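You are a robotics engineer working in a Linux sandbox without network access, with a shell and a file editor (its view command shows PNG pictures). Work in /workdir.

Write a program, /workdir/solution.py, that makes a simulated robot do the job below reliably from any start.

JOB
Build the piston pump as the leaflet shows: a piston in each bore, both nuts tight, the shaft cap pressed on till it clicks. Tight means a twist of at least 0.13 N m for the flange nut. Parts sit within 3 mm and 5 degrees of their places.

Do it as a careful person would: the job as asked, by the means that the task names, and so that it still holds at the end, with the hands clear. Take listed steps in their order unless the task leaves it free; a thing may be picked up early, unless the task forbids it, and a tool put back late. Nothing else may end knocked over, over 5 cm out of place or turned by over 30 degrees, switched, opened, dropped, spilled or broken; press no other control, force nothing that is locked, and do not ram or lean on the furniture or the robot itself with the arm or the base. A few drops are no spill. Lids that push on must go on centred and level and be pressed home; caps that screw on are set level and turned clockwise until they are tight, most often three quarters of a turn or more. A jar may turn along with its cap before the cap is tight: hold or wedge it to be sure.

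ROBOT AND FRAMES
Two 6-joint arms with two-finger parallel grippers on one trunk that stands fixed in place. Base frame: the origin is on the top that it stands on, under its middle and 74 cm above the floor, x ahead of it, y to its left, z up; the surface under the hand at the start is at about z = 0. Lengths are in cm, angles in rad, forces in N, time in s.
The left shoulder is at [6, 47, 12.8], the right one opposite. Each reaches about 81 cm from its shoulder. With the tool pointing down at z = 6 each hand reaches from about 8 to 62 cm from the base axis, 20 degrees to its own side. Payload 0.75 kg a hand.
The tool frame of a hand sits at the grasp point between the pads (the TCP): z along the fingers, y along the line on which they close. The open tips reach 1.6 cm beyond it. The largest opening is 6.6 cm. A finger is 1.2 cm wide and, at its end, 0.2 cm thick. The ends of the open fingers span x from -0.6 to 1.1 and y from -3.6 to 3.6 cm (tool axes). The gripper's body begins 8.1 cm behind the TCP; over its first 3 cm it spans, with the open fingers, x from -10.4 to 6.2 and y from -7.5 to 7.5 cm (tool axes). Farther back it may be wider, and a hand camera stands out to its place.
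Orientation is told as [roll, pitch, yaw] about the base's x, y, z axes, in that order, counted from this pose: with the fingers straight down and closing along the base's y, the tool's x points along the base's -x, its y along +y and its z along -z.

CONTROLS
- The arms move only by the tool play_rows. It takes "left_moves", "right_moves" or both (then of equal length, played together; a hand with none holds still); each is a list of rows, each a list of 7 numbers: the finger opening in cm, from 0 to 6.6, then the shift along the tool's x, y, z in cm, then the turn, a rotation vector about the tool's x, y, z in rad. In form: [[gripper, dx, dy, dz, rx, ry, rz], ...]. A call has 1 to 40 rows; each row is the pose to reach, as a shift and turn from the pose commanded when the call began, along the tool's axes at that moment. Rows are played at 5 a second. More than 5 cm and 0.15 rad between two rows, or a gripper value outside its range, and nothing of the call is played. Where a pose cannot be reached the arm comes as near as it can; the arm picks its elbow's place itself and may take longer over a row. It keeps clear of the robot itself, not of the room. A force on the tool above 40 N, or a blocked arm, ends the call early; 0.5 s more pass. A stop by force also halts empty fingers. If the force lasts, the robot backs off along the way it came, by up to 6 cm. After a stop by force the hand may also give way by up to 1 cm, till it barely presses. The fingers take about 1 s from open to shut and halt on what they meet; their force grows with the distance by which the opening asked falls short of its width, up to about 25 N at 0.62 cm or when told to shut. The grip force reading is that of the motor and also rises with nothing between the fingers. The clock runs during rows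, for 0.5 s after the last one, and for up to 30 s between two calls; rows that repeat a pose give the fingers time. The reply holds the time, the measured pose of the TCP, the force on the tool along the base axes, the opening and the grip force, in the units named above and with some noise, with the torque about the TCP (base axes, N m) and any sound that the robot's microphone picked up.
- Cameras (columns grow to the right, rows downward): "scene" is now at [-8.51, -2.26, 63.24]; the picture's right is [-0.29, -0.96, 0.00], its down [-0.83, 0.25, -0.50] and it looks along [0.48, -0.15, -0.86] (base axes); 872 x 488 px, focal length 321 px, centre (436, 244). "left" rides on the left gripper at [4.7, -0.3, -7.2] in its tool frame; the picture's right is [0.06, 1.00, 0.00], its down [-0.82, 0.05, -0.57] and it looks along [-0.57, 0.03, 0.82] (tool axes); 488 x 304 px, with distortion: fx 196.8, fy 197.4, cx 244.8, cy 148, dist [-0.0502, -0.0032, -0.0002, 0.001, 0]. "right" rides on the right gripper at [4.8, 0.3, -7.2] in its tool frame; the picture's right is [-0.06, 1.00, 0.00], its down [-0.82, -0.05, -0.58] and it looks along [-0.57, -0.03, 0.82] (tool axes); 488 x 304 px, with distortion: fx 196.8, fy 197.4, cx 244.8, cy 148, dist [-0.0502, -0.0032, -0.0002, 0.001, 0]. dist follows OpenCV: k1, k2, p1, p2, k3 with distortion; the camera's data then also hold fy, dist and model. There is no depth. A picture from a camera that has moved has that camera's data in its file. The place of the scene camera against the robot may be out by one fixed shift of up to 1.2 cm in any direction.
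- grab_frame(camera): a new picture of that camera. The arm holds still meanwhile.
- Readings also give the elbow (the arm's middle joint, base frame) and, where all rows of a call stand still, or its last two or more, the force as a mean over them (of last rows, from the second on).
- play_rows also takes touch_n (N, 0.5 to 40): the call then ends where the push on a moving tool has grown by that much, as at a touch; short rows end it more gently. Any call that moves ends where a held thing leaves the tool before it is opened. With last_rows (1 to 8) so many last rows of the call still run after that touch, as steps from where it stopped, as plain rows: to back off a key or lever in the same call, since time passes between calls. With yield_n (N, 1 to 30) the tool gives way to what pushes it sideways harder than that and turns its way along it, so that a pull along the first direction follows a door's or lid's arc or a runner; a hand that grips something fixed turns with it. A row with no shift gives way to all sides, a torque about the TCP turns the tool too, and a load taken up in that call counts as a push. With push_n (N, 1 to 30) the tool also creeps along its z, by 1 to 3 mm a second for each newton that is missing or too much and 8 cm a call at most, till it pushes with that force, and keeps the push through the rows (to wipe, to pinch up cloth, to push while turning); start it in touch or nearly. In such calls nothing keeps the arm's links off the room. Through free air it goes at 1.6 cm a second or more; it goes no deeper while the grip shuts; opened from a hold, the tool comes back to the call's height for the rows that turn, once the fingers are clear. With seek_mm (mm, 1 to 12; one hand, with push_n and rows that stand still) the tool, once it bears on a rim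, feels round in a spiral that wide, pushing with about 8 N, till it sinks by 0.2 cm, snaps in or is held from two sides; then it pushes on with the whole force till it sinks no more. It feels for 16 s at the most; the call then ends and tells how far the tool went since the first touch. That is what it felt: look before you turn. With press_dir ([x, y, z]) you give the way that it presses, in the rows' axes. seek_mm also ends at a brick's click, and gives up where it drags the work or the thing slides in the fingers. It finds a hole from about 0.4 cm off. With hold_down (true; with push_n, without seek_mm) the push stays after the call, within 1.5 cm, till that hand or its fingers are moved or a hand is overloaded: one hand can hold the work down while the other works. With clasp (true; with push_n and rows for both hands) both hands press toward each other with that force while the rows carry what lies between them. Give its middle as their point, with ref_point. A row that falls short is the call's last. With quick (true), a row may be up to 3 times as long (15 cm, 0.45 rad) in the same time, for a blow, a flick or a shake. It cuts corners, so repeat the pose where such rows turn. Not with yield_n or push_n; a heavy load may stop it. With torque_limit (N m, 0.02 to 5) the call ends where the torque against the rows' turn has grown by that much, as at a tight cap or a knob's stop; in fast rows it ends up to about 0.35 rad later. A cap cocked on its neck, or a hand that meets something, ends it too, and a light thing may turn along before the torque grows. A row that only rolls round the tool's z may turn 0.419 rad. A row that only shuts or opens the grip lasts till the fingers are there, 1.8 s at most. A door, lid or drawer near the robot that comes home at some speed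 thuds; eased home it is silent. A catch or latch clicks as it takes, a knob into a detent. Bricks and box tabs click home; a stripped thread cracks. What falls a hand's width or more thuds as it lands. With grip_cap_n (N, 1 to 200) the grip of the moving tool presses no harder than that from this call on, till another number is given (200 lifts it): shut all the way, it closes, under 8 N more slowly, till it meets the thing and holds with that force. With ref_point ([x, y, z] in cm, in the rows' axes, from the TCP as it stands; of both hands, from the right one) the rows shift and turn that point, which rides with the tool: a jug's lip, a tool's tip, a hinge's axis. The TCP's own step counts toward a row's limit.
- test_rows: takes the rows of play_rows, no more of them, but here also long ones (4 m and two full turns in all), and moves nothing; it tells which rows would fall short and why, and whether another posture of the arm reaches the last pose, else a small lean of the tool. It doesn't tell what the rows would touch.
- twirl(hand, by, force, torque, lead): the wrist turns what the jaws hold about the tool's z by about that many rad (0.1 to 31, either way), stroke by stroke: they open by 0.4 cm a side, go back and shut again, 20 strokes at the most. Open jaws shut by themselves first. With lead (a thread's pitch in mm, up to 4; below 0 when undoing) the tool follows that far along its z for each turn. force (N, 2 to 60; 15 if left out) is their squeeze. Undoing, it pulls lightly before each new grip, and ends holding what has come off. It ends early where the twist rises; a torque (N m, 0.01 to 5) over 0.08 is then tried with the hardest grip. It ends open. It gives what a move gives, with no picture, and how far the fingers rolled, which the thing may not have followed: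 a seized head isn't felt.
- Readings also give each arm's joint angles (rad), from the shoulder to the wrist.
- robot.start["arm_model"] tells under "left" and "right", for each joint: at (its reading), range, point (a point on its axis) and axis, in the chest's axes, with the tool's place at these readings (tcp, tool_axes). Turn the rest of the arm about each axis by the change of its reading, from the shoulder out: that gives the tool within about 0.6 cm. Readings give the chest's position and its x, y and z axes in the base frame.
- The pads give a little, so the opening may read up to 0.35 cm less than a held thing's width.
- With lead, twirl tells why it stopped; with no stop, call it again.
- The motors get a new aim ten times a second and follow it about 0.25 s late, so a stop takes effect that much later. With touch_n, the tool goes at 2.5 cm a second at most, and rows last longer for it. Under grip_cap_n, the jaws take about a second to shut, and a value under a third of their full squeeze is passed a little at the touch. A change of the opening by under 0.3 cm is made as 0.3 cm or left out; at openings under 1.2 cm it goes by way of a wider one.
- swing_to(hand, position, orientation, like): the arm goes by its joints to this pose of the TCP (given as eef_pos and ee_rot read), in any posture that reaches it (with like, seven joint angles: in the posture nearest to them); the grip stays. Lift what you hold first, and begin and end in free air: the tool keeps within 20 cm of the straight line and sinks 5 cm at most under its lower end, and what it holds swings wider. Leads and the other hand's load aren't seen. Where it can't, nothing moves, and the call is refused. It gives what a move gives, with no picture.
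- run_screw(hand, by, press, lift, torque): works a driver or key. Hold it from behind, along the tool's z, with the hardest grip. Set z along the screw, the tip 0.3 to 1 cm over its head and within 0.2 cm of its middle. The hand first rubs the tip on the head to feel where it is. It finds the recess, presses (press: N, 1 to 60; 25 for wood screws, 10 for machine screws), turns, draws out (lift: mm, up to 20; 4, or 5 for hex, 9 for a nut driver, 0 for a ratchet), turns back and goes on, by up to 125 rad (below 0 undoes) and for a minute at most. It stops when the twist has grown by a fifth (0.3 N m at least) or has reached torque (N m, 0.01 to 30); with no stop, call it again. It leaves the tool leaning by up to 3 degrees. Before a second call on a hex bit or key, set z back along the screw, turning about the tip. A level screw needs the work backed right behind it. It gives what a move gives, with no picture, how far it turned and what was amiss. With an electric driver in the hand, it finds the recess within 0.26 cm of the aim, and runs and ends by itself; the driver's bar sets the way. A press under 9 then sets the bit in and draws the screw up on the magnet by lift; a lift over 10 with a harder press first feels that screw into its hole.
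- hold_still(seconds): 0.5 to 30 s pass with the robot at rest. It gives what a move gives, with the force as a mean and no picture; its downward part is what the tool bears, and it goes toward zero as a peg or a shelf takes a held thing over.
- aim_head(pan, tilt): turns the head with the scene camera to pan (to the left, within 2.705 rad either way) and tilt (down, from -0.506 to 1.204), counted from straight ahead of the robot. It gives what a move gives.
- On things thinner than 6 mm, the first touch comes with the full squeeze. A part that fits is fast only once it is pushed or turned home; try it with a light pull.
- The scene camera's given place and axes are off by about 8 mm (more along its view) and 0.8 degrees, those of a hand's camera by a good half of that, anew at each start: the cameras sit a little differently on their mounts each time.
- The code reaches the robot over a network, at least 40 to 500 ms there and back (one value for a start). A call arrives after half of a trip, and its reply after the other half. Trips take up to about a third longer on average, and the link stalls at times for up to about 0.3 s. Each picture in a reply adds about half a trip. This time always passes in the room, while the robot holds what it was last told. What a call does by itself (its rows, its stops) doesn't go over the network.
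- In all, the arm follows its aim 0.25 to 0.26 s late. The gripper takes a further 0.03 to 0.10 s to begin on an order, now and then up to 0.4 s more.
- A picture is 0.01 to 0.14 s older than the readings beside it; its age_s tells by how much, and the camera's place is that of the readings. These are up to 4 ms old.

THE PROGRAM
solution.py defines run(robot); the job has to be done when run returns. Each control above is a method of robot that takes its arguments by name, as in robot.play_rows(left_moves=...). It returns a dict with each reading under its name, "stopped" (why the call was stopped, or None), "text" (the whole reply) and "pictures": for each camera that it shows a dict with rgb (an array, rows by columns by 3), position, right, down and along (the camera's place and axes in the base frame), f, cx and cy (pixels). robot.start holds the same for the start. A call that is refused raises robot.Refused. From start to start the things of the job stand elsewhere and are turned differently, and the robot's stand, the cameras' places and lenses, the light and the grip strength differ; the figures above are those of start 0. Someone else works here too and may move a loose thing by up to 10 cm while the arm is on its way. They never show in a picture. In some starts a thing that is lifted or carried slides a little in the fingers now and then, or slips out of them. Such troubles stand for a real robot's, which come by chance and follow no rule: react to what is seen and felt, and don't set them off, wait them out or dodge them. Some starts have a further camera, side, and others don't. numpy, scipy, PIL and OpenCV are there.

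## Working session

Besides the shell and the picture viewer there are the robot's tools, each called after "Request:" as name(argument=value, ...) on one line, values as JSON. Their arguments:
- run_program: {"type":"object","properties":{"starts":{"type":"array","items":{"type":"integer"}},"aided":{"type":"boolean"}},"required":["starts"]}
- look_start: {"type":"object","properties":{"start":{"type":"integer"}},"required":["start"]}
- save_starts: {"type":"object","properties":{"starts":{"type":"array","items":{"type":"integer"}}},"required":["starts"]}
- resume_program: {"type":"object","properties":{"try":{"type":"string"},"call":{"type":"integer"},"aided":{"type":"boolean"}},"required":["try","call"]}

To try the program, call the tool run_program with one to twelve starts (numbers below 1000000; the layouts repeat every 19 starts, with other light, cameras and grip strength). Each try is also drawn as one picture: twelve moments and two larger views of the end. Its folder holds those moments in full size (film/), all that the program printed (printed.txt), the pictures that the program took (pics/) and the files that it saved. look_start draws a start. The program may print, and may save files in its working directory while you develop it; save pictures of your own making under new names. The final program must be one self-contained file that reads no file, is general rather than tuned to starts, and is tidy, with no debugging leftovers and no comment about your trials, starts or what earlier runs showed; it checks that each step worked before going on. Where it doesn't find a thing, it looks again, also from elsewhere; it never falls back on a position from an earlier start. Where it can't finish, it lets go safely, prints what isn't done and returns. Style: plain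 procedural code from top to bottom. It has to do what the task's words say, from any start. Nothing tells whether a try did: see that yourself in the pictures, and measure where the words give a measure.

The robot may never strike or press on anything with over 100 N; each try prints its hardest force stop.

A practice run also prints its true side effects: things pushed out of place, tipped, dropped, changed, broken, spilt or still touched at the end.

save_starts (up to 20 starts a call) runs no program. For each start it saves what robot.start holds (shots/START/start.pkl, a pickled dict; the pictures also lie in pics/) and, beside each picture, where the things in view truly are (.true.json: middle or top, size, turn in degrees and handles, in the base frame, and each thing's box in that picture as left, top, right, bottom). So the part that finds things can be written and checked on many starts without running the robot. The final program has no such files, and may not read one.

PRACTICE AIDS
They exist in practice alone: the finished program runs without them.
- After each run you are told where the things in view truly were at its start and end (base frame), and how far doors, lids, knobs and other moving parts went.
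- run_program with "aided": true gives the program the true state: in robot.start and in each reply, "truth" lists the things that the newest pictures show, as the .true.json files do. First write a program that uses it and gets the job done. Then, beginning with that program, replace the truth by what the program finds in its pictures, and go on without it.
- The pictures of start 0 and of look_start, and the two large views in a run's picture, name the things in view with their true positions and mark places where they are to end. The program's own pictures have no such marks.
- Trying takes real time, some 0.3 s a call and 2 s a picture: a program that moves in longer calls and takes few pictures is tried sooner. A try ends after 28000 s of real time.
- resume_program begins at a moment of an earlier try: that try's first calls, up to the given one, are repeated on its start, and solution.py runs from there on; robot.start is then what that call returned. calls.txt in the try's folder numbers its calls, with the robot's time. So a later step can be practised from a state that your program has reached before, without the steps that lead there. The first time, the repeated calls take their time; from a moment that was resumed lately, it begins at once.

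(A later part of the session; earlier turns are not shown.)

```bash
cd /workdir/dev; cat src/c_vision.py src/d_find.py
```

```text
# ---------------------------------------------------------------- fitting edge models to pictures

BORDER = np.array([26, 16])
RANDOM = np.random.default_rng(0)


def shape_of(name):
    if kind_of(name) in SHAPES:
        return SHAPES[kind_of(name)]
    return fingers(ARMS[BODIES[name]['parent']]['width']) if name.endswith('fingers') else []


def solids_of(names, origin):
    """The faces of these bodies' solids, in the frame whose pose is given."""
    found = [np.zeros((0, FACES, 4))]
    for name in names:
        faces = np.array(pieces_of(shape_of(name), 'solid')).reshape(-1, FACES, 4)
        pose = inv(origin) @ pose_of(name)
        normals = faces[..., :3] @ pose[:3, :3].T
        found.append(np.dstack([normals, faces[..., 3] + normals @ pose[:3, 3]]))
    return np.concatenate(found)


def hidden(points, eye, solids, skip, grow):
    """Which points the solids hide from the eye. Each line of sight starts a little way off its point."""
    sight = eye - points
    start = points + skip * sight / norm(sight, axis=1, keepdims=True)
    normals = solids[..., :3].reshape(-1, 3).T.astype(np.float32)
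    outside = start.astype(np.float32) @ normals - (solids[..., 3].ravel() + grow).astype(np.float32)
    rate = sight.astype(np.float32) @ normals
    crossing = (-outside / np.where(np.abs(rate) < 1e-6, 1e-6, rate)).reshape(len(points), -1, FACES)
    entering = (rate <= -1e-6).reshape(crossing.shape)
    return (np.where(entering, crossing, 0).max(2, initial=0) < np.where(entering, 1, crossing).min(2, initial=1)).any(1)


def edges_of(name, eye):
    """A body's edges as points with tangents, its outlines as seen from the eye included (all in its own frame)."""
    shape = shape_of(name)
    edges = pieces_of(shape, 'edge')
    for x, y, radius, bottom, top in pieces_of(shape, 'wall'):
        facing = np.arctan2(eye[1] - y, eye[0] - x)
        spread = np.arccos(min(1, radius / np.hypot(eye[0] - x, eye[1] - y)))
        for angle in (facing + spread, facing - spread) if spread > 0.3 and top - bottom > 0.8 else ():
            foot = np.add((x, y), polar(radius, angle))
            edges += pieces_of(line((*foot, bottom), (*foot, top), 0.4), 'edge')
    return np.vstack(edges)


def children(name):
    return [other for other, body in BODIES.items() if body['parent'] == name]


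def project(view, points):
    return points[..., :2] / np.maximum(points[..., 2:], 1.0) * view['focal'] + view['centre']


def sample(image, pixels, how=cv2.INTER_LINEAR):
    return cv2.remap(image, pixels.astype(np.float32), None, how, borderMode=cv2.BORDER_CONSTANT)


def visible_edges(view, name):
    """The edges of a body, and for a rack those of its parts, that the picture should show; and their share of all."""
    origin = pose_of(name)
    camera = inv(origin) @ pose_of(view['camera'])
    group = [name] + (children(name) if name in RACKS else [])
    edges = []
    for member in group:
        pose = inv(origin) @ pose_of(member)
        own = edges_of(member, (inv(pose) @ camera)[:3, 3])
        edges.append(np.c_[moved(pose, own[:, :3]), own[:, 3:] @ pose[:3, :3].T])
    edges = np.vstack(edges)
    if not name.endswith('fingers'):
        edges = edges[~hidden(edges[:, :3], camera[:3, 3], solids_of(group, origin), 0.08, -0.01)]
    total = len(edges)
    points = moved(inv(camera), edges[:, :3])
    edges = edges[(points[:, 2] > 2) & (sample(view['valid'], project(view, points)[None])[0] > 0.99)]
    others = solids_of([other for other in BODIES if other not in group], origin)
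    if len(edges):
        edges = edges[~hidden(edges[:, :3], camera[:3, 3], others, 0.35, 0.1)]
    return edges, len(edges) / max(total, 1)


def linearised(view, edges, pose):
    """The edges' pixels and unit normals, and how the pixels move with the body's pose."""
    points = moved(pose, edges[:, :3])
    scale = view['focal'][:, None] / points[:, 2, None, None]
    by_point = scale * np.concatenate([np.tile(np.eye(2), (len(points), 1, 1)), -points[:, :2, None] / points[:, 2:, None]], 2)
    by_shift = by_point @ pose[:3, :3]
    along = (by_shift @ edges[:, 3:, None])[..., 0]
    normals = np.c_[-along[:, 1], along[:, 0]] / (norm(along, axis=1, keepdims=True) + 1e-9)
    return project(view, points), normals, np.concatenate([by_shift, np.cross(edges[:, None, :3], by_shift)], 2)


def doubled(normals):
    return np.stack([normals[..., 0] ** 2 - normals[..., 1] ** 2, 2 * normals[..., 0] * normals[..., 1]], -1)


def edge_field(view, blur):
    if blur not in view['fields']:
        view['fields'][blur] = cv2.GaussianBlur(view['fields'][0], (0, 0), blur)
    return view['fields'][blur]


def likely_poses(view, edges, pose, cov):
    """Samples poses from the prior and narrows them down to those whose edges fall on edges of the picture."""
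    edges = edges[::1 + len(edges) // 220]
    _, normals, motion = linearised(view, edges, pose)
    stiffness = np.einsum('nki,nkj->ij', motion, motion) / len(edges)
    reach = np.sqrt(np.trace(stiffness @ cov))
    if reach < 0.8:
        return [pose]
    prior, weights = inv(cov), doubled(normals)
    trials = RANDOM.standard_normal((int(np.clip(reach * 150, 300, 2000)), 6)) @ np.linalg.cholesky(cov).T * 1.3
    blurs = [blur for blur in (4, 2.5, 1.5, 0.8) if blur < max(0.9, reach / 2.5)] + [0.8]
    for blur in blurs:
        points = edges[:, :3] + trials[:, None, :3] + np.cross(trials[:, None, 3:], edges[:, :3])
        scores = (sample(edge_field(view, blur), project(view, moved(pose, points))) * weights).mean((1, 2))
        scores -= 0.0008 * np.einsum('ki,ij,kj->k', trials, prior, trials)
        best = []
        for trial in trials[np.argsort(-scores)[:200]]:
            gaps = np.array(best).reshape(-1, 6) - trial
            if len(best) < 16 and np.all(np.einsum('ki,ij,kj->k', gaps, stiffness, gaps) > (0.6 + blur / 2) ** 2):
                best.append(trial)
        step = np.linalg.cholesky(inv(3 * prior + 4 * stiffness / blur ** 2))
        trials = np.vstack([best, np.repeat(best, 30, 0) + RANDOM.standard_normal((len(best) * 30, 6)) @ step.T])
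    return [pose] + [pose @ frame(trial[:3], trial[3:]) for trial in best[:4]]


def nearest_edges(view, pixels, normals, window):
    """How far along its normal each point finds an edge of the picture, and how clear that edge is."""
    steps = np.arange(-window - 1, window + 1.01, 0.5)
    strip = sample(view['image'], pixels[:, None] + normals[:, None] * steps[:, None], cv2.INTER_CUBIC)
    slope, steps = norm(strip[:, 2:] - strip[:, :-2], axis=2), steps[2:-2]
    before, middle, after = slope[:, :-2], slope[:, 1:-1], slope[:, 2:]
    merit = (middle >= before) * (middle > after) * np.sqrt(middle) * np.exp(-0.75 * (steps / window) ** 2)
    pick = np.arange(len(pixels)), merit.argmax(1)
    bend = np.minimum(before[pick] - 2 * middle[pick] + after[pick], -1e-6)
    offsets = steps[pick[1]] + np.clip(0.25 * (before[pick] - after[pick]) / bend, -0.25, 0.25)
    agreement = (sample(view['fields'][0], (pixels + normals * offsets[:, None])[None])[0] * doubled(normals)).sum(1)
    return offsets, (merit[pick] > 0) * np.clip(1.6 * agreement - 0.1, 0, 1)


def refined(view, edges, pose, prior_pose, cov):
    """Pulls a pose onto the picture's edges. Gives its merit, the share of edges found, the pose and its covariance."""
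    prior = inv(cov)
    worth = min(1, 50 / len(edges)) / 0.3 ** 2
    for window in (3, 2.5, 2, 2, 1.5):
        pixels, normals, motion = linearised(view, edges, pose)
        offsets, clarity = nearest_edges(view, pixels, normals, window)
        slopes = np.einsum('nk,nki->ni', normals, motion)
        away, step = twist(inv(prior_pose) @ pose), np.zeros(6)
        for _ in range(3):
            weights = worth * clarity / (1 + ((offsets - slopes @ step) / (0.35 * window)) ** 2)
            known = prior + slopes.T @ (slopes * weights[:, None])
            step = np.linalg.solve(known, slopes.T @ (weights * offsets) - prior @ away)
        pose = pose @ frame(step[:3], step[3:])
    support = np.mean(clarity * np.exp(-((offsets - slopes @ step) / 0.9) ** 2))
    return support - 0.002 * (away + step) @ prior @ (away + step), support, pose, inv(known)


def best_fit(view, name, search=None):
    """Fits one body. The search for it spans the filter's doubt, or at most the given one."""
    edges, share = visible_edges(view, name)
    if len(edges) < 12:
        return {'merit': 0.0, 'support': 0.0, 'share': 0.0}
    pose, _, cov = relative(name, view['camera'])
    span = cov if search is None else inv(inv(cov) + np.diag(np.array(search) ** -2.0))
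    fits = [refined(view, edges, guess, pose, cov) for guess in likely_poses(view, edges, pose, span)]
    return dict(zip(('merit', 'support', 'pose', 'cov'), max(fits, key=lambda found: found[0])), share=share)


def fit(view, name, least=0.35, search=None):
    """Fits one body and, if enough of its edges are there, takes the result into the filter."""
    found = best_fit(view, name, search)
    if found['merit'] >= least:
        take_in(name, view['camera'], found['pose'], found['cov'])
    return found['merit'] >= least


def view_of(hand, picture):
    """Undistorts a hand camera's picture and works out its edge directions."""
    axes = Rotation.from_matrix(np.transpose([picture['right'], picture['down'], picture['along']])).as_rotvec()
    ARMS[hand]['q'] = joints_for(hand, frame(picture['position'] - ARMS[hand]['camera shift'], axes) @ inv(MOUNTS[hand]))
    lens = np.array([[picture['f'], 0, picture['cx']], [0, picture.get('fy', picture['f']), picture['cy']], [0, 0, 1]])
    pinhole = lens.copy()
    pinhole[:2, 2] += BORDER
    rgb = np.asarray(picture['rgb'], np.float32)
    size = tuple((rgb.shape[1::-1] + 2 * BORDER).tolist())
    source = cv2.initUndistortRectifyMap(lens, np.array(picture.get('dist', np.zeros(5))), None, pinhole, size, cv2.CV_32FC2)[0]
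    valid = cv2.erode(sample(np.ones(rgb.shape[:2], np.float32), source), np.ones((7, 7)))
    image = cv2.GaussianBlur(cv2.remap(rgb, source, None, cv2.INTER_CUBIC, borderMode=cv2.BORDER_REPLICATE), (0, 0), 0.55)
    evened = 255 * (np.maximum(cv2.GaussianBlur(image, (0, 0), 0.5) + 12, 0) / 255) ** 0.7
    across, down = cv2.Sobel(evened, -1, 1, 0) / 8, cv2.Sobel(evened, -1, 0, 1) / 8
    field = np.dstack([(across ** 2 - down ** 2).sum(2), (2 * across * down).sum(2)])
    field *= (valid / ((across ** 2 + down ** 2).sum(2) + 6.0 ** 2))[..., None]
    return {'hand': hand, 'camera': hand + ' camera', 'q': ARMS[hand]['q'], 'image': image, 'valid': valid,
            'fields': {0: field}, 'focal': np.diag(pinhole)[:2], 'centre': pinhole[:2, 2]}


def look(hand):
    return view_of(hand, STATE['robot'].grab_frame(camera=hand)['pictures'][hand])


# ---------------------------------------------------------------- finding things

ON_TABLE = (5, 5, 0.02, 0.001, 0.001, 0.3)
IN_RACK = (0.05, 0.05, 0.02, 0.005, 0.005, 0.05)
PAINTED = {'base': ('blue', 22, 12), 'plate rack': ('green', 25, 8), 'piston rack': ('green', 17, 8.4), 'shaft rack': ('green', 16, 9)}
HUES = {'green': (80, 185), 'blue': (195, 240)}
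SYMMETRY = {'barrel': 7, 'retainer': 7, 'housing': 2, 'valve plate': 2, 'nut': 6}
LANDMARKS = (*PAINTED, 'barrel', 'housing')


def camera_of(view):
    return true_tool(view['hand'], view['q']) @ BODIES[view['camera']]['pose']


def on_plane(view, pixels, height):
    camera = pose_of(view['camera'])
    rays = np.c_[(pixels - view['centre']) / view['focal'], np.ones(len(pixels))] @ camera[:3, :3].T
    return camera[:3, 3] + rays * (height - camera[2, 3]) / np.minimum(rays[:, 2:], -0.01)


def in_work_area(points):
    return np.min([norm(points[..., :2] - arm['shoulder'][:2], axis=-1) for arm in ARMS.values()], 0) < 76


def patches(view, colour):
    """Patches of a paint as rectangles on the table: middle, direction, length and width."""
    hue, saturation, value = cv2.split(cv2.cvtColor(np.maximum(view['image'], 0), cv2.COLOR_RGB2HSV))
    mask = (hue > HUES[colour][0]) & (hue < HUES[colour][1]) & (saturation > 0.2) & (value > 35) & (view['valid'] > 0)
    mask = cv2.morphologyEx(mask.astype(np.uint8), cv2.MORPH_CLOSE, np.ones((3, 3)))
    found = []
    for contour in cv2.findContours(mask, cv2.RETR_EXTERNAL, cv2.CHAIN_APPROX_NONE)[0]:
        points = on_plane(view, contour[:, 0], 1.2)
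        if cv2.contourArea(contour) > 150 and in_work_area(points).all():
            middle, sides, angle = cv2.minAreaRect(points[:, :2].astype(np.float32))
            if 4 < min(sides) < 18 and 8 < max(sides) < 31:
                found.append((np.array(middle), np.radians(angle + 90 * (sides[1] > sides[0])), max(sides), min(sides)))
    return found


def drop_body(name):
    for child in children(name):
        drop_body(child)
    STATE['spare'].append(BODIES.pop(name)['slot'])


def enter(name, pose):
    """Enters a thing that stands on the table, a rack together with its parts."""
    place_body(name, None, pose, ON_TABLE)
    for part, position in RACKS.get(name, {}).items():
        place_body(part, name, frame(position), IN_RACK)


def choose(view, guesses, least):
    """Tries (name, pose) guesses on a picture and keeps the one that fits best, if it is good enough."""
    results = []
    for name, pose in guesses:
        enter(name, pose)
        results.append((best_fit(view, name, (0.6, 0.6, 0.6, 0.03, 0.03, 0.05)), name, pose))
        drop_body(name)
    results = [result for result in results if result[0]['merit'] >= least and result[0]['share'] > 0.6]
    if not results:
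        return False
    found, name, pose = max(results, key=lambda result: result[0]['merit'])
    enter(name, pose)
    take_in(name, view['camera'], found['pose'], found['cov'])
    return True


def seen_at(view, points, spots):
    """A body's points in the camera's frame, for each (x, y, z, yaw) spot in the room at which it may stand."""
    flat = np.exp(1j * spots[:, 3:]) * (points[:, 0] + 1j * points[:, 1])
    return moved(inv(camera_of(view)), np.dstack([flat.real, flat.imag, points[:, 2] + 0 * flat.real]) + spots[:, None, :3])


def agreement(view, edges, spots, blur):
    """How well the picture bears out these edges at each spot."""
    points = seen_at(view, edges[:, :3], spots)
    pixels = project(view, points)
    along = project(view, seen_at(view, edges[:, :3] + 0.1 * edges[:, 3:], spots)) - pixels
    weights = -doubled(along / (norm(along, axis=2, keepdims=True) + 1e-9))
    return ((sample(edge_field(view, blur), pixels) * weights).sum(2) * (points[..., 2] > 2)).mean(1)


def round_guesses(view, name, height=0.0):
    """Where on the table a round part may stand, judged by the circles on top of it."""
    rows, columns = np.mgrid[8:view['image'].shape[0] - 8:1.5, 8:view['image'].shape[1] - 8:1.5]
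    edges = np.vstack(pieces_of(shape_of_kind(name), 'edge'))
    top = edges[:, 2].max()
    circles = edges[(edges[:, 2] > 0.75 * top) & (np.abs((edges[:, :2] * edges[:, 3:5]).sum(1)) < 1e-6)]
    points = on_plane(view, np.c_[columns.ravel(), rows.ravel()], height + top)
    points = points[in_work_area(points) & (norm(points - pose_of(view['camera'])[:3, 3], axis=1) < 70)]
    spots = np.c_[points[:, :2], np.full(len(points), height), np.zeros(len(points))]
    circles = circles[::1 + len(circles) // 60]
    scores = np.concatenate([[]] + [agreement(view, circles, spots[k:k + 8000], 0.8) for k in range(0, len(spots), 8000)])
    guesses = []
    while len(guesses) < 4 and scores.max(initial=0) > 0.2:
        spot = spots[scores.argmax()]
        scores[norm(spots - spot, axis=1) < 1.5] = 0
        turned = spot + np.outer(np.arange(0, TURN / SYMMETRY.get(kind_of(name), 99), 0.06), (0, 0, 0, 1))
        guesses.append((name, upright(*turned[agreement(view, edges[edges[:, 2] > 0], turned, 0.8).argmax()])))
    return guesses


def shape_of_kind(name):
    return SHAPES[kind_of(name)]


def near_known(point, names, distance):
    return any(norm(pose_of(name)[:2, 3] - point[:2]) < distance for name in names if name in BODIES)


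def survey(view):
    """Fits the things that are known and looks for the others. Gives the places that deserve a closer look."""
    for name in sorted(set(LANDMARKS) & set(BODIES), key=lambda known: (known not in PAINTED, -visible_edges(view, known)[1], known)):
        if visible_edges(view, name)[1] > 0.4:
            fit(view, name, 0.42)
    leads = []
    for colour in HUES:
        for middle, direction, length, width in patches(view, colour):
            names = [name for name, paint in PAINTED.items() if paint[0] == colour]
            if not near_known(middle, names, 8):
                guesses = [(name, upright(*middle, 0, direction + flip)) for name in names for flip in (0, np.pi)
                           if name not in BODIES and -1.5 < length - PAINTED[name][1] < 3 and -1.2 < width - PAINTED[name][2] < 4]
                if not choose(view, guesses, 0.5):
                    leads.append((colour, middle, length * width))
    for name in ('barrel', 'housing'):
        if name not in BODIES:
            choose(view, round_guesses(view, name), 0.5)
    return leads


def print_map(view):
    """Positive where the picture shows printed paper, negative on bare floor and on colours."""
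    _, saturation, value = cv2.split(cv2.cvtColor(np.maximum(view['image'], 0), cv2.COLOR_RGB2HSV))
    busy = cv2.blur((norm(view['fields'][0], axis=2) > 0.55).astype(np.float32), (13, 13))
    grey = np.clip((0.32 - cv2.GaussianBlur(saturation, (0, 0), 1.5)) / 0.06, 0, 1)
    rating = grey * np.clip(busy * 5 - 0.2, -0.2, 1) - (1 - grey)
    return cv2.GaussianBlur((rating * (value > 50) * view['valid']).astype(np.float32), (0, 0), 3)


def find_leaflet(views):
    """Finds the leaflet's stand, so that the arms can keep clear of it. It stands behind the pump's base."""
    base = pose_of('base')
    spots = np.mgrid[-45:46:2.5, 10:61:2.5, 0:1, -0.8:0.81:0.1].reshape(4, -1).T
    spots = np.c_[moved(base, spots[:, :3]), spots[:, 3] + yaw_of(base)]
    face = np.array([(x, 15.3 * up, 26.4 * up) for x in np.linspace(-19, 19, 6) for up in (0.08, 0.36, 0.64, 0.92)])
    edges = np.vstack(pieces_of(SHAPES['leaflet'], 'edge'))
    maps = [print_map(view) for view in views]
    for blur, keep, scatter in ((0, 100, 2.0), (4, 60, 1.2), (2.5, 20, 0.6), (1.5, 10, 0.3), (0.8, 1, 0)):
        scores = 0
        for view, printed in zip(views, maps):
            points = seen_at(view, face, spots)
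            scores += (sample(printed, project(view, points)) * (points[..., 2] > 2)).mean(1)
            scores += 1.5 * agreement(view, edges, spots, blur) if blur else 0
        spots = np.repeat(spots[np.argsort(-scores)[:keep]], 2000 // keep, 0)
        spots += RANDOM.standard_normal(spots.shape) * (1, 1, 0, 0.04) * scatter
    if scores.max() > 0.4:
        place_body('leaflet', 'base', inv(base) @ upright(*spots[0]), np.full(6, 1e-4))
    return scores.max() > 0.4


def face_base(views):
    """The base's outline is the same either way round. Its yellow ports tell its front."""
    ports = np.array([(x, y, 2.4) for x in (-2.1, 2.1) for y in (-4.9, -4.5, -4.1)])
    front = 0
    for view in views:
        for side in (1, -1):
            points = moved(inv(camera_of(view)) @ pose_of('base'), ports * (1, side, 1))
            red, green, blue = sample(view['image'], project(view, points)[None])[0].T
            front += side * np.sum(np.maximum(2 * green - red - blue - 25, 0) * (red > green) * (points[:, 2] > 2))
    if front < 0:
        slot, signs = BODIES['base']['slot'], np.array([-1, -1, 1, -1, -1, 1])
        BODIES['base']['pose'] = BODIES['base']['pose'] @ upright(yaw=np.pi)
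        STATE['cov'][slot, :] *= signs[:, None]
        STATE['cov'][:, slot] *= signs
```

```bash
cd /workdir/dev; cat src/e_plan.py src/f_search.py src/g_work.py; cat p2.py p3.py p4.py res.py
```

```text
# ---------------------------------------------------------------- planning grips and ways

TIP = np.array([0.37, 0, 1.63])
SPINS = 42
TILTS = (0, 0.15, 0.3, 0.45, 0.6)
# For each kind of part: its width between the pads, the fingertips' height on it, the opening to come with, its height.
GRIPS = {'valve plate': (5.76, 0.1, 6.6, 0.6), 'barrel': (5.76, 2.2, 6.6, 5.0), 'collar': (2.98, 0.25, 4.0, 1.4),
         'retainer': (5.76, -0.2, 6.6, 0.4), 'piston': (1.58, 3.6, 2.6, 4.7), 'shaft': (1.58, 8.6, 2.8, 10.8),
         'thrust plate': (5.76, -0.1, 6.6, 0.6), 'bearing': (3.48, 0.25, 4.5, 1.1), 'housing': (4.78, 8.2, 6.2, 9.8),
         'nut': (1.68, 0.45, 2.8, 1.4), 'cap': (2.18, 0.7, 3.2, 1.9)}


def grid(xs, ys, zs):
    return np.stack(np.meshgrid(xs, ys, zs), -1).reshape(-1, 3)


def hull_points(opening):
    """Points all over the gripper, in the tool's frame."""
    points = [grid(np.linspace(-2.5, 3, 3), np.linspace(-1, 1, 9) * max(5.3, opening / 2 + 4.2), (-8.1, -11)),
              grid((-10.4, -8, -5.5), (-2.5, 0, 2.5), (-8.3, -11, -14)), grid((6.2, 4), (-1.5, 1.5), (-7.5, -10)),
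              grid((-3, 3), (-3, 3), (-14, -17, -20, -23))]
    for back in (0, 0.5, 1, 1.7, 2.5, 3.3, 4.2, 5.2, 6.2, 7.4, 8.6):
        across = np.linspace(max(-0.122 - 0.366 * back, -2.5), 0.875 + 0.197 * back, 3 + int(back / 2))
        for side in (1, -1):
            points.append(grid(across, side * (opening / 2 + np.array([0.1 * back, 0.21 + 0.44 * back])), (TIP[2] - back,)))
    return np.vstack(points)


def obstacles(without=()):
    """The solids of all things that stand in the room, with the table and the robot's own column and feet."""
    names = [name for name in BODIES if name not in without and BODIES[name]['parent'] not in HANDS]
    fixed = solid([(0, 0, 1, 0)]) + rod(5.5, 0, 3) + rod(3.5, 0, 70, -1)
    for arm in ARMS.values():
        fixed += rod(10.5, 0, 5, *arm['shoulder'][:2])
    return np.concatenate([pieces_of(fixed, 'solid'), solids_of(names, np.eye(4))])


def clearance(points, solids):
    middle = points.mean(0)
    near = (solids[..., :3] @ middle - solids[..., 3]).max(1) < norm(points - middle, axis=1).max() + 4
    solids = solids[near].astype(np.float32)
    gaps = points.astype(np.float32) @ solids[..., :3].reshape(-1, 3).T - solids[..., 3].ravel()
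    return gaps.reshape(len(points), -1, FACES).max(2).min(initial=4)


def arm_clearance(hand, q):
    """How far the forearm stays from the leaflet, the only thing that is tall enough to be in its way."""
    if 'leaflet' not in BODIES:
        return 4
    points = links(hand, q)[1]
    return clearance(np.linspace(points[2], points[3], 8), solids_of(['leaflet'], np.eye(4)) + (0, 0, 0, 3))


def grip_on(name, spin, tilt):
    """The tool's pose in the frame of the part that it grips."""
    return tool_pose((0, 0, GRIPS[kind_of(name)][1]), spin, tilt) @ frame(-TIP)


def awkwardness(hand, tool, rise, points, solids):
    """The cost of working at a pose and straight above it: infinite if it is out of reach or something is in the way."""
    postures = [motor_angles(hand, raised(tool, height)) for height in (0, rise)]
    if not all(in_range(q, 0.06) for q in postures):
        return np.inf
    gap = min(clearance(moved(raised(tool, height), points), solids) for height in (0, rise / 2, rise))
    cramped = clearance(moved(tool, points[points[:, 2] < -2]), solids)
    if gap < -0.05 or min(arm_clearance(hand, q) for q in postures) < 0.5:
        return np.inf
    return (4 * max(0, 0.5 - gap) + 2 * max(0, 1.5 - cramped) + 3 * max(0, 1.0 - postures[1][2])
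            + 0.15 * postures[0][5] ** 2 + 0.3 * abs(postures[0][3]))


def plan_move(name, source, goal, rise, hands=HANDS):
    """The best hand and grip to take a part from one pose to another. Gives the cost, hand, grip and the turned goal."""
    kind = kind_of(name)
    width, height, opening, top = GRIPS[kind]
    solids, points = obstacles([name]), hull_points(opening)
    spins = np.arange(SPINS) * TURN / SPINS
    turns = np.subtract.outer(np.arange(SPINS), np.arange(SPINS)) % (SPINS // SYMMETRY.get(kind, SPINS))
    best = np.inf, None, None, None
    for tilt in TILTS[:1] if kind == 'nut' else TILTS:
        for hand in hands if best[0] > 2 * tilt else ():
            grips = [grip_on(name, spin, tilt) for spin in spins]
            taking = [awkwardness(hand, source @ grip, top - height + 2.5, points, solids)
                      if kind != 'nut' or k % 7 == 0 else np.inf for k, grip in enumerate(grips)]
            if min(taking) < best[0]:
                putting = [awkwardness(hand, raised(goal, RELEASE.get(kind, 0)) @ grip, rise, points, solids) for grip in grips]
                costs = np.where(turns == 0, np.add.outer(taking, putting), np.inf) + 2 * tilt
                take, put = np.unravel_index(costs.argmin(), costs.shape)
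                if costs[take, put] < best[0]:
                    best = costs[take, put], hand, grips[take], goal @ upright(yaw=spins[put] - spins[take])
    return best


RELEASE = {'piston': 1.3}


def within_reach(hand, tool):
    """Joint angles for a pose; where it is too far or too high, with the fingers tilted away from the shoulder."""
    across = np.array([*polar(1, bearing_from(hand, tool[:3, 3]) - TURN / 4), 0])
    for tilt in np.arange(0, 1.2, 0.05):
        q = motor_angles(hand, frame(tool[:3, 3], across * tilt) @ frame(-tool[:3, 3]) @ tool)
        if in_range(q, 0.08):
            break
    return np.clip(q, LOWEST + 0.08, HIGHEST - 0.08)


def through(postures):
    legs = [np.linspace(a, b, 2 + int(np.abs(b - a).max() / 0.04))[1:] for a, b in zip(postures, postures[1:])]
    return np.vstack([postures[0], *legs])


def travel(hand, tool):
    """Goes to a pose in free air by the lowest way that is clear of everything."""
    arm = ARMS[hand]
    points, solids = hull_points(max(arm['opening'], arm['width'])), obstacles()
    if arm['held']:
        points = np.vstack([points, moved(BODIES[arm['held']]['pose'], edges_of(arm['held'], np.array([99, 0, 0]))[::3, :3])])
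    ends = pose_of(hand), tool
    ways = []
    for pull, height in [(0, 0)] + [(pull, height) for height in (12, 16, 20, 25, 31, 38, 45) for pull in (0, 0.35)]:
        vias = []
        for end in ends:
            inward = (arm['shoulder'] - end[:3, 3]) * (1, 1, 0) * pull * (range_from(hand, end[:3, 3]) > 34)
            high = raised(end, max(0, height - end[2, 3]))
            vias.append([within_reach(hand, high), within_reach(hand, frame(inward) @ high)])
        path = through([arm['q'], *vias[0], *vias[1][::-1], within_reach(hand, tool)])
        tools = [true_tool(hand, q) for q in path]
        away = [min(norm(pose[:3, 3] - end[:3, 3]) for end in ends) for pose in tools]
        spare = min(min(clearance(moved(pose, points), solids), arm_clearance(hand, q)) - min(2.0, 0.3 * distance)
                    for pose, q, distance in zip(tools, path, away))
        ways.append((spare, path))
        if spare > 0:
            break
    return follow(hand, timed(hand, max(ways, key=lambda way: way[0])[1], 3.0))


def park(hand):
    travel(hand, tool_pose(ARMS[hand]['shoulder'] * (1, 1, 0) + (26, 0, 36), 0))


# ---------------------------------------------------------------- fine moves

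JOINT_SETS = [np.array([mask >> joint & 1 for joint in range(6)], bool) for mask in range(64)]
JERK = np.array([1, 2.5, 2, 1.5, 2, 2]) / 1000


def miss(hand, q, goal, point):
    """What the tool lacks of a pose: the shift of a point that rides with it, and the turn (in the room's axes)."""
    tool = true_tool(hand, q)
    return np.r_[moved(goal, point) - moved(tool, point), twist(goal @ inv(tool))[3:]]


def step_to(hand, goal, point, slack, speed=0.6, learn=0.4):
    """One short move toward a pose. Joints move by jerks, so only those are used that are worth it; tells if any was."""
    q = ARMS[hand]['q']
    _, origins, axes = links(hand, q)
    slopes = np.c_[np.cross(axes, moved(links(hand, q)[0], point) - origins), axes].T / np.array(slack)[:, None]
    lack = miss(hand, q, goal, point) / slack
    jerks = (norm(slopes, axis=0) * JERK) ** 2 + 0.1

    def solved(used, lack):
        change = np.zeros(6)
        change[used] = np.linalg.solve(slopes[:, used].T @ slopes[:, used] + np.eye(used.sum()), slopes[:, used].T @ lack)
        return change

    used = min(JOINT_SETS, key=lambda used: norm(slopes @ solved(used, lack) - lack) ** 2 + jerks[used].sum())
    if not used.any():
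        return False
    target = q + solved(used, lack)
    target += solved(used, miss(hand, target, goal, point) / slack)
    follow(hand, timed(hand, np.linspace(q, target, 4), speed), learn)
    return True


def home_in(hand, goal, point, slack, tries=5, learn=0.4):
    for _ in range(tries):
        lack = miss(hand, ARMS[hand]['q'], goal, point)
        if np.all(np.abs(lack) < 1.5 * np.array(slack)) or not step_to(hand, goal, point, slack, learn=learn):
            break
# ---------------------------------------------------------------- the first look round

# Places to look from: distance from the shoulder, angle toward the middle, and tilt of the fingers.
LOOKOUTS = ((24, 15, 0), (24, 55, 0), (24, 90, 0), (40, 62, 0.25), (42, 38, 0.25), (42, 14, 0.25))
HIGH = 36


def lookout(hand, distance, degrees, tilt):
    shoulder = ARMS[hand]['shoulder']
    heading = -np.sign(shoulder[1]) * np.radians(degrees)
    return tool_pose((*shoulder[:2] + polar(distance, heading), HIGH), heading, tilt)


def look_round():
    """Finds the base, the racks, the loose parts and the leaflet."""
    views, leads = [], []
    for hand in HANDS:
        fit(view_of(hand, STATE['robot'].start['pictures'][hand]), hand + ' fingers')
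        start = pose_of(hand)
        rising = [within_reach(hand, raised(start, height)) for height in np.linspace(0, max(1, HIGH - start[2, 3]), 6)[1:]]
        follow(hand, timed(hand, through([ARMS[hand]['q'], *rising, motor_angles(hand, lookout(hand, 26, 0, 0))]), 3.0))
        swing(hand, lookout(hand, 26, 0, 0))
    for hand in HANDS:
        for place in LOOKOUTS:
            follow(hand, timed(hand, through([ARMS[hand]['q'], motor_angles(hand, lookout(hand, *place))]), 3.0))
            views.append(look(hand))
            leads += survey(views[-1])
        follow(hand, timed(hand, through([ARMS[hand]['q'], motor_angles(hand, lookout(hand, 26, 0, 0))]), 3.0))
    face_base(views)
    find_leaflet(views)
# ---------------------------------------------------------------- taking and putting

ROUGH = np.array([0.07, 0.07, 0.15, 0.015, 0.015, 0.02])
FINE = np.array([0.027, 0.027, 0.15, 0.04, 0.04, 0.015])
SINKING = np.array([0.04, 0.04, 0.15, 0.03, 0.03, 0.02])
IN_GRIP = np.array([0.05, 0.03, 0.06, 0.012, 0.01, 0.015])
IN_PLACE = np.array([0.05, 0.05, 0.03, 0.008, 0.008, 0.03])


def levelled(pose):
    return upright(*pose[:3, 3], yaw_of(pose))


def refit(view, names):
    return {name: fit(view, name) for name in names if name in BODIES}


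def assembled():
    return [name for name in BODIES if BODIES[name]['parent'] in ('base', 'barrel') and name != 'leaflet']


def take(name, hand, grip):
    arm = ARMS[hand]
    width, height, arm['opening'], top = GRIPS[kind_of(name)]
    rack = BODIES[name]['parent']
    travel(hand, raised(levelled(pose_of(name)) @ grip, top - height + 2.5))
    refit(look(hand), [rack, name])
    step_to(hand, raised(levelled(pose_of(name)) @ grip, top - height + 0.6), TIP, ROUGH)
    refit(look(hand), [hand + ' fingers', rack, name])
    goal = levelled(pose_of(name)) @ grip
    home_in(hand, raised(goal, top - height + 0.4), TIP, ROUGH)
    home_in(hand, goal, TIP, ROUGH * (0.7, 0.7, 0.5, 1, 1, 1))
    set_grip(hand, 0)
    held = inv(pose_of(hand)) @ pose_of(name)
    held = frame((0, -moved(held, np.array([0, 0, height]))[1], 0)) @ held
    place_body(name, hand, held, np.zeros(6))
    loosen(name, IN_GRIP, inv(held) @ frame(TIP))
    arm['held'] = name
    slide(hand, raised(pose_of(hand), 4.0), 1.0)
    refit(look(hand), [name])


def aim(name, carrier, seat, height):
    """The tool's pose that holds a part this high over its seat, in line with what guides it there."""
    pose = raised(levelled(pose_of(carrier)) @ seat, height)
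    if kind_of(name) in ('thrust plate', 'bearing', 'cap'):
        shaft = pose_of('shaft')
        pose[:2, 3] = (shaft[:3, 3] + shaft[:3, 2] * min(10.8, pose[2, 3] - shaft[2, 3]))[:2]
    if kind_of(name) == 'piston' and height > 3.7:
        holes = moved(pose_of('retainer'), np.array([(*polar(BORE_CIRCLE, k * TURN / 7), 0.4) for k in range(7)]))
        pose[:2, 3] += 0.7 * (holes[norm(holes - pose[:3, 3], axis=1).argmin()] - pose[:3, 3])[:2]
    return pose @ inv(BODIES[name]['pose'])


def height_over(name, carrier, seat):
    return (inv(seat) @ relative(name, carrier)[0])[2, 3]


def sink(name, carrier, seat, lowest, offset):
    """Lowers a held part in short steps until it is down or stops following. Gives its height over the seat."""
    hand, foot = BODIES[name]['parent'], BODIES[name]['pose'][:3, 3]
    height, stalls = height_over(name, carrier, seat), 0
    while height > lowest + 0.12 and stalls < 2:
        wanted = max(height - 0.8, lowest - 0.3 * (lowest == 0))
        step_to(hand, frame(offset) @ aim(name, carrier, seat, wanted), foot, SINKING, learn=0)
        before, height = height, height_over(name, carrier, seat)
        stalls = stalls + 1 if before - height < 0.3 * (before - wanted) else 0
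        print('   wanted %.2f at' % wanted, twist(inv(seat) @ relative(name, carrier)[0]), STATE['reply'][hand + '_force'])
        if stalls and height < lowest + 0.28:
            break
    return height


def check_hold(name):
    hand = BODIES[name]['parent']
    loosen(name, IN_GRIP / 4, inv(BODIES[name]['pose']) @ frame(TIP))
    refit(look(hand), [name, 'base'] + [other for other in ('retainer', 'barrel', 'shaft', 'housing') if other in assembled()])


def put(name, carrier, seat, entry):
    hand, kind = BODIES[name]['parent'], kind_of(name)
    arm, lowest = ARMS[hand], RELEASE.get(kind, 0)
    travel(hand, aim(name, carrier, seat, entry + 2.2))
    check_hold(name)
    home_in(hand, aim(name, carrier, seat, entry + 1.1), BODIES[name]['pose'][:3, 3], ROUGH * (1, 1, 1.3, 0.6, 0.6, 0.6), 3)
    height = entry
    for attempt in range(6):
        check_hold(name)
        offset = (*polar(0.07 * (attempt > 1), 2.4 * attempt), 0)
        home_in(hand, frame(offset) @ aim(name, carrier, seat, height + 0.45), BODIES[name]['pose'][:3, 3], FINE, 10, 0.4 * (attempt == 0))
        height = sink(name, carrier, seat, lowest, offset)
        if height < lowest + 0.28:
            break
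        print('   STUCK')
        look(hand)
        step_to(hand, raised(pose_of(hand), 0.45), TIP, SINKING, learn=0)
    else:
        return False
    if kind in ('nut', 'cap'):
        return True
    set_grip(hand, GRIPS[kind][2])
    arm['held'] = None
    place_body(name, carrier, seat, IN_PLACE * ((0.5, 0.5, 1, 2.5, 2.5, 1) if kind == 'shaft' else 1))
    slide(hand, raised(pose_of(hand), max(3, entry + 1)), 1.0)
    for other in ('retainer', 'barrel', 'shaft'):
        if other in assembled():
            loosen(other, IN_PLACE * (0.5, 0.5, 0, 0.5, 0.5, 0.5))
    refit(look(hand), ['base', name] + [other for other in ('retainer', 'barrel', 'shaft') if other in assembled() and other != name])
    print('   rests at', twist(inv(seat) @ BODIES[name]['pose']))
    return True


def move(name, carrier, seat, entry):
    cost, hand, grip, goal = plan_move(name, levelled(pose_of(name)), levelled(pose_of(carrier)) @ seat, entry + 1.5)
    print('MOVE', name, hand, 'cost %.2f tilt %.2f' % (cost, np.arccos(-grip[2, 2])))
    other = HANDS[hand == 'left']
    if STATE.get('busy') == other:
        park(other)
    STATE['busy'] = hand
    take(name, hand, grip)
    ck(name + ' taken')
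    done = put(name, carrier, inv(levelled(pose_of(carrier))) @ goal, entry)
    ck(name)
    return done
def main(robot):
    begin(robot); look_round(); ck('survey'); _V.append(1)
    for a in (('valve plate','base',upright(z=4),1.6),('barrel','base',upright(z=4.6),1.0),('collar','barrel',upright(z=4),1.0),('retainer','barrel',upright(z=4.9),0.5)):
        if not move(*a): break
    _flush()
def main(robot):
    restore(robot,BLOB); _V.append(1)
    for h in HANDS: ARMS[h]['lead']=LEAD.copy()
    for k in range(7):
        if not move(f'piston {k+1}','barrel',upright(*polar(2.1,k*TURN/7),0.95),4.35): return _flush()
    for a in (('shaft','barrel',upright(z=1.0),4.0),('thrust plate','barrel',upright(z=5.65),6.15),('bearing','barrel',upright(z=6.25),5.55),('housing','base',upright(z=4),12.4)):
        if not move(*a): break
    _flush()
def main(robot):
    restore(robot,BLOB); h='left'; a=ARMS[h]
    for k in HANDS: ARMS[k]['lead']=LEAD.copy()
    P=pose_of(h); slide(h,raised(P,5),1.0); slide(h,raised(P,2),1.0)
    e5=np.eye(6)[5]; Q=a['q'].copy(); c=Q+leads(h,Q)[1]
    def go(c,w): 
        send(h,[c+w*e5,c-w*e5,c] if w else [c,c,c]); return ((c-a['q'])*1e3).round(1)
    for w in (0.03,0):
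      for j,st in ((4,2),(2,3),(3,2)):
        out=[]
        for d in (0,1,1,1,1,1,1,-1,-1,-1,-1,-1,-1,-1,-1,-1,1,1,1):
            c=c+np.eye(6)[j]*d*st*1e-3; out.append(go(c,w))
        print('w',w,'joint',j); print(np.array(out).T[1:5])
# usage: res.py RUNDIR tag probe.py  -> builds solution.py with the checkpoint embedded
import sys,pickle,base64,zlib,subprocess,glob
d=glob.glob(f'/workdir/runs/{sys.argv[1]}*')[0]; C=pickle.load(open(d+'/ck.pkl','rb'))
if sys.argv[2] not in C: print({k:v[0] for k,v in C.items()}); sys.exit()
n,b=C[sys.argv[2]]
open('/tmp/blob.py','w').write(f"import base64,zlib\nBLOB=zlib.decompress(base64.b64decode({base64.b64encode(zlib.compress(b))!r}))\n_OFFSET[0]={n}\n")
subprocess.run(['/workdir/dev/mk.sh','/tmp/blob.py',sys.argv[3]]); print('try',d.split('/')[-1],'call',n)
```

```bash
cd /workdir; ls; ls runs; ls runs/011*; cat runs/011*/printed.txt | cut -c1-200 | head -120
```

```text
__pycache__
dev
pics
runs
shots
solution.py
start0
002_start18
003_start0
004_start0
005_start0
005_start5
006_start0
007_start0
007_start18
007_start4
007_start6
007_start9
008_start0
009_start0
010_start0
011_start0
012_start0
013_start0
014_start0
calls.txt
ck.pkl
film
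film.png
log.pkl
o168.jpg
o170.jpg
o174.jpg
o176.jpg
o178.jpg
o187.jpg
o189.jpg
o196.jpg
o198.jpg
o203.jpg
o205.jpg
o213.jpg
o215.jpg
o225.jpg
o227.jpg
o233.jpg
pics
printed.txt
solution.py
MOVE piston 1 left cost 0.36 tilt 0.00
  travel 167 miss [ 0.033  0.08   0.044  0.003 -0.001  0.004] lead [ -2 -24   3  -2   1   2] [0.1, -5.1, 0.5]
  look 168
    fit piston rack  0.66/0.76 [ 0.092  0.061  0.076  0.001 -0.002  0.   ]
    fit piston 1     0.69/0.84 [ 0.014 -0.022 -0.033 -0.004 -0.    -0.001]
    step 169 [ 0.045 -0.052 -1.8  ] -> [-0.046  0.043 -0.    -0.005  0.001  0.001] dq [  5  44  33   0 -70   2]
  look 170
    fit left fingers 0.81/1.00 [-0.001 -0.001  0.001 -0.    -0.    -0.   ]
    fit piston rack  0.67/0.74 [-0.001 -0.007 -0.003 -0.     0.001  0.   ]
    fit piston 1     0.66/0.82 [ 0.006  0.022 -0.028  0.004  0.002  0.001]
    step 171 [-0.027  0.048 -1.665] -> [-0.047 -0.031  0.04  -0.003  0.001  0.002] dq [  0  36  38   1 -74  -1]
  grip 172 0 -> width 1.28 force 25.3 dq [ 1 -1  4  0 -5  1] [-0.1, -0.4, 2.3]
  look 174
    fit piston 1     0.53/0.83 [ 0.063 -0.005  0.065  0.004 -0.011 -0.   ]
== checkpoint piston 1 taken call 174 t 252.0 cpu 1
  travel 175 miss [ 0.018 -0.095 -0.254  0.005  0.003  0.005] lead [  3   0 -24  -3  10  -3] [-4.6, 9.5, -4.0]
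  look 176
    fit piston 1     0.52/0.78 [ 0.013  0.01  -0.005  0.001  0.001  0.   ]
    fit base         0.88/0.23 [-0.02  -0.    -0.065  0.001  0.    -0.   ]
    fit retainer     0.90/0.89 [-0.02  -0.006  0.016  0.002 -0.005 -0.001]
    fit barrel       0.39/0.17 [-0.009 -0.009  0.003  0.004 -0.001  0.   ]
    step 177 [-0.008 -0.021 -1.357] -> [-0.054  0.008  0.016  0.004  0.005 -0.003] dq [ -1   2  42   3 -42  -9]
  look 178
    fit piston 1     0.57/0.78 [ 0.01   0.017 -0.01   0.003  0.003  0.   ]
    fit base         0.87/0.22 [ 0.028 -0.006  0.01   0.    -0.001 -0.   ]
    fit retainer     0.87/0.82 [ 0.002 -0.011  0.027  0.001 -0.002  0.   ]
    fit barrel       0.52/0.14 [ 0.003  0.011  0.005  0.001 -0.    -0.   ]
    step 179 [-0.084  0.03  -0.586] -> [-0.061  0.005  0.163 -0.011 -0.001 -0.003] dq [ 1 13  3 -2 -3  2]
    step 180 [-0.061  0.005  0.163] -> [-0.014 -0.055  0.189 -0.015 -0.002 -0.003] dq [-1  1 -1  0  4  0]
    step 181 [-0.014 -0.055  0.189] -> [-0.004 -0.055  0.119 -0.015 -0.002 -0.003] dq [ 0  0 -2  0  2  0]
    step 182 [-0.004 -0.055  0.119] -> [-0.012 -0.037  0.052 -0.013 -0.001 -0.003] dq [ 0 -1  0  1 -1  0]
    step 183 [-0.012 -0.037 -0.8  ] -> [-0.103  0.121 -0.029 -0.02  -0.003 -0.002] dq [ 0 16 -2  0 -8  1]
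   wanted 3.95 at [0.101 0.05  3.976 0.    0.022 0.002] [-3.1, 7.9, -0.8]
    step 184 [-0.063  0.081 -0.801] -> [-0.146  0.019 -0.146 -0.032 -0.006 -0.004] dq [ 1 14 -2  2  1 -1]
   wanted 3.18 at [ 0.052  0.142  3.322 -0.001  0.035  0.004] [-0.8, 2.5, 2.4]
    step 185 [-0.146  0.019 -0.801] -> [-0.111  0.053 -0.626 -0.034 -0.011 -0.004] dq [ 1  5 -2 -4  1  1]
   wanted 2.52 at [ 0.079  0.103  3.147 -0.005  0.037  0.004] [-2.8, 9.2, 5.2]
    step 186 [-0.111  0.053 -0.801] -> [-0.045  0.168 -0.745 -0.035 -0.014 -0.005] dq [-1  6 -9 -3  5 -1]
   wanted 2.35 at [ 0.182  0.019  3.091 -0.009  0.039  0.005] [-3.0, 7.8, 5.3]
   STUCK
  look 187
    step 188 [0.   0.   0.45] -> [ 0.032 -0.034  0.358 -0.003  0.    -0.   ] dq [-1  1 -4  2  6 -1]
  look 189
    fit piston 1     0.44/0.71 [ 0.021 -0.025  0.004 -0.007  0.    -0.   ]
    fit base         0.84/0.26 [-0.004  0.018 -0.015  0.001 -0.    -0.001]
    fit retainer     0.24/0.69 [-0.022  0.016 -0.009 -0.001 -0.004 -0.   ]
    fit barrel       0.57/0.09 [-0.001  0.004  0.001 -0.    -0.    -0.   ]
    step 190 [0.016 0.166 0.361] -> [-0.03  -0.051  0.197 -0.042 -0.02  -0.004] dq [ 0 -2 -1  5  9  1]
    step 191 [-0.03  -0.051  0.197] -> [ 0.039 -0.052  0.147 -0.042 -0.02  -0.004] dq [-1 -1  0  0  1 -1]
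    step 192 [ 0.039 -0.052  0.147] -> [ 0.023  0.001  0.072 -0.038 -0.021 -0.004] dq [ 1 -2  1 -2 -3  1]
    step 193 [ 0.023  0.001 -0.8  ] -> [-0.034  0.046 -0.407  0.005  0.001 -0.004] dq [ -1 -49  96   4 -95  -1]
   wanted 2.67 at [ 0.06   0.028  3.075  0.    -0.004  0.004] [4.7, -9.9, 3.7]
    step 194 [-0.034  0.046 -0.8  ] -> [-0.086  0.067 -0.759  0.006  0.004 -0.005] dq [ 0  1  0  2 -2 -1]
   wanted 2.28 at [ 0.088  0.076  3.033  0.002 -0.004  0.005] [-1.3, 5.1, 6.0]
    step 195 [-0.086  0.067 -0.801] -> [-0.126  0.107 -0.731  0.006  0.004 -0.005] dq [ 0  2 -2  0 -1  0]
   wanted 2.23 at [ 0.134  0.109  2.963  0.002 -0.004  0.005] [-0.2, 2.9, 6.2]
   STUCK
  look 196
    step 197 [0.   0.   0.45] -> [ 0.05  -0.051  0.378 -0.003 -0.    -0.001] dq [-1  0 -2  1  5 -2]
  look 198
    fit piston 1     0.42/0.66 [0.006 0.024 0.022 0.005 0.003 0.   ]
    fit base         0.85/0.24 [-0.021  0.001 -0.02  -0.     0.     0.   ]
    fit retainer     0.18/0.65 [-0.007  0.014 -0.011  0.     0.    -0.   ]
    fit barrel       0.32/0.18 [-0.005 -0.029  0.001  0.001  0.001  0.   ]
    step 199 [-0.102  0.009  0.341] -> [-0.031  0.01   0.087  0.003  0.007 -0.005] dq [ 0 -4 -2 -2  3 -1]
    step 200 [-0.031  0.01  -0.801] -> [-0.031 -0.074 -0.517 -0.002  0.003 -0.005] dq [ 1  4  3 -2 -1  2]
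   wanted 2.53 at [0.01  0.038 3.042 0.003 0.004 0.005] [0.2, 1.6, 4.9]
    step 201 [-0.031 -0.074 -0.8  ] -> [-0.101 -0.028 -0.759 -0.003  0.005 -0.005] dq [ 0  3 -3  2  0  0]
   wanted 2.24 at [0.067 0.1   3.001 0.005 0.004 0.005] [-1.7, 7.1, 7.4]
    step 202 [-0.101 -0.028 -0.8  ] -> [-0.124  0.031 -0.778 -0.001  0.005 -0.005] dq [ 0  1  0  0 -2  0]
   wanted 2.20 at [0.129 0.114 2.978 0.005 0.002 0.005] [-1.5, 5.8, 8.0]
   STUCK
  look 203
    step 204 [0.   0.   0.45] -> [ 0.032 -0.037  0.381 -0.002  0.     0.001] dq [-1 -1 -1  1  3  0]
  look 205
    fit piston 1     0.39/0.61 [0.016 0.012 0.009 0.001 0.002 0.   ]
    fit base         0.85/0.24 [ 0.004  0.012  0.011  0.     0.    -0.   ]
    fit retainer     0.18/0.65 [-0.006  0.029 -0.006 -0.001 -0.002  0.   ]
    fit barrel       0.48/0.18 [-0.003 -0.031  0.002  0.002 -0.     0.   ]
    step 206 [-0.116  0.143  0.414] -> [ 0.029 -0.052  0.101 -0.003  0.004  0.001] dq [ 0 -6  0 -2 10  7]
    step 207 [ 0.029 -0.052  0.101] -> [ 0.039 -0.062  0.061 -0.003  0.004  0.001] dq [ 0 -1  0  0  1  0]
    step 208 [ 0.039 -0.062  0.061] -> [-0.023  0.091  0.038  0.003  0.006  0.001] dq [ 0  0  0 -1 -6  0]
    step 209 [-0.023  0.091  0.038] -> [-0.016  0.013  0.054 -0.001  0.004  0.001] dq [ 0  1 -1  0  4  0]
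    step 210 [-0.016  0.013 -0.801] -> [-0.005 -0.02  -0.509 -0.007  0.002  0.001] dq [ 0  7 -1  1  2  0]
   wanted 2.57 at [-0.059  0.062  3.081  0.003  0.009 -0.001] [-1.6, 4.0, 3.0]
    step 211 [-0.005 -0.02  -0.801] -> [-0.144  0.151 -0.655 -0.003  0.006  0.001] dq [ 0  4 -2  2 -7  0]
   wanted 2.28 at [ 0.131  0.172  2.934  0.006  0.004 -0.001] [-2.3, 8.0, 4.2]
    step 212 [-0.144  0.151 -0.802] -> [-0.139  0.097 -0.785 -0.006  0.005  0.001] dq [ 0  1 -1  0  3  0]
   wanted 2.13 at [ 0.077  0.176  2.917  0.005  0.007 -0.001] [-1.5, 4.0, 5.6]
   STUCK
  look 213
    step 214 [0.   0.   0.45] -> [ 0.041 -0.068  0.275 -0.004  0.     0.   ] dq [-1  0 -5  2  9 -1]
  look 215
    fit piston 1     0.44/0.68 [-0.017  0.013 -0.003  0.001  0.003  0.001]
    fit base         0.78/0.25 [-0.026 -0.003 -0.034 -0.    -0.    -0.   ]
    fit retainer     0.22/0.64 [ 0.004  0.004 -0.003  0.001 -0.    -0.   ]
    fit barrel       0.44/0.18 [-0.007 -0.007  0.001  0.002 -0.     0.   ]
    step 216 [-0.24  -0.054  0.282] -> [-0.054 -0.088  0.121 -0.012 -0.004 -0.001] dq [ 0  0 -5 -7 10  0]
    step 217 [-0.054 -0.088  0.121] -> [ 0.071 -0.079 -0.061 -0.011 -0.008 -0.001] dq [ 0 -2 -3 -5  5  1]
    step 218 [ 0.071 -0.079 -0.061] -> [-0.042  0.051 -0.14  -0.005 -0.002 -0.001] dq [-1 -2  1  3 -7 -1]
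    step 219 [-0.042  0.051 -0.14 ] -> [-0.053  0.049  0.057 -0.007 -0.004 -0.001] dq [ 1  4  0 -1 -1  1]
    step 220 [-0.053  0.049  0.057] -> [ 0.001 -0.23   0.164 -0.021 -0.006 -0.001] dq [ 0  3 -1  3 12  0]
    step 221 [ 0.001 -0.23   0.164] -> [ 0.001  0.002 -0.148 -0.013 -0.007 -0.001] dq [  0   0 -11  -4   3   0]
    step 222 [ 0.001  0.002 -0.8  ] -> [-0.094  0.183 -0.348 -0.011 -0.006 -0.001] dq [  0   7   2   0 -12   0]
   wanted 2.72 at [ 0.201 -0.006  3.062 -0.005  0.013  0.001] [-1.8, 5.8, 1.6]
    step 223 [-0.094  0.183 -0.801] -> [-0.114  0.057 -0.739 -0.018 -0.009 -0.   ] dq [ 2  4 -5  0  9  2]
   wanted 2.26 at [ 0.081  0.035  3.001 -0.007  0.021  0.   ] [-3.6, 6.1, 3.2]
    step 224 [-0.114  0.057 -0.801] -> [-0.129  0.053 -0.794 -0.021 -0.01  -0.002] dq [ 0  3 -5  0  5 -2]
   wanted 2.20 at [ 0.079  0.05   2.994 -0.007  0.024  0.002] [-2.8, 8.7, 7.2]
   STUCK
  look 225
    step 226 [0.   0.   0.45] -> [ 0.01  -0.044  0.342 -0.003 -0.    -0.001] dq [ 0  0 -4  1  6 -1]
  look 227
    fit piston 1     0.46/0.71 [-0.021  0.008 -0.001  0.002  0.004  0.   ]
    fit base         0.81/0.26 [ 0.014  0.035  0.064  0.001 -0.001 -0.001]
    fit retainer     0.18/0.65 [-0.048 -0.011 -0.013  0.002 -0.003  0.   ]
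    fit barrel       0.41/0.16 [ 0.008  0.01  -0.003 -0.     0.001  0.   ]
    step 228 [ 0.022 -0.03   0.392] -> [ 0.016  0.019  0.252 -0.026 -0.009 -0.003] dq [ 0  0 -5 -1  3  0]
    step 229 [0.016 0.019 0.252] -> [ 0.013  0.018  0.174 -0.024 -0.008 -0.003] dq [ 0 -2  1  0 -1  0]
    step 230 [ 0.013  0.018 -0.8  ] -> [-0.068  0.19  -0.429 -0.022 -0.009 -0.003] dq [ 1  7  1 -1 -9  1]
```

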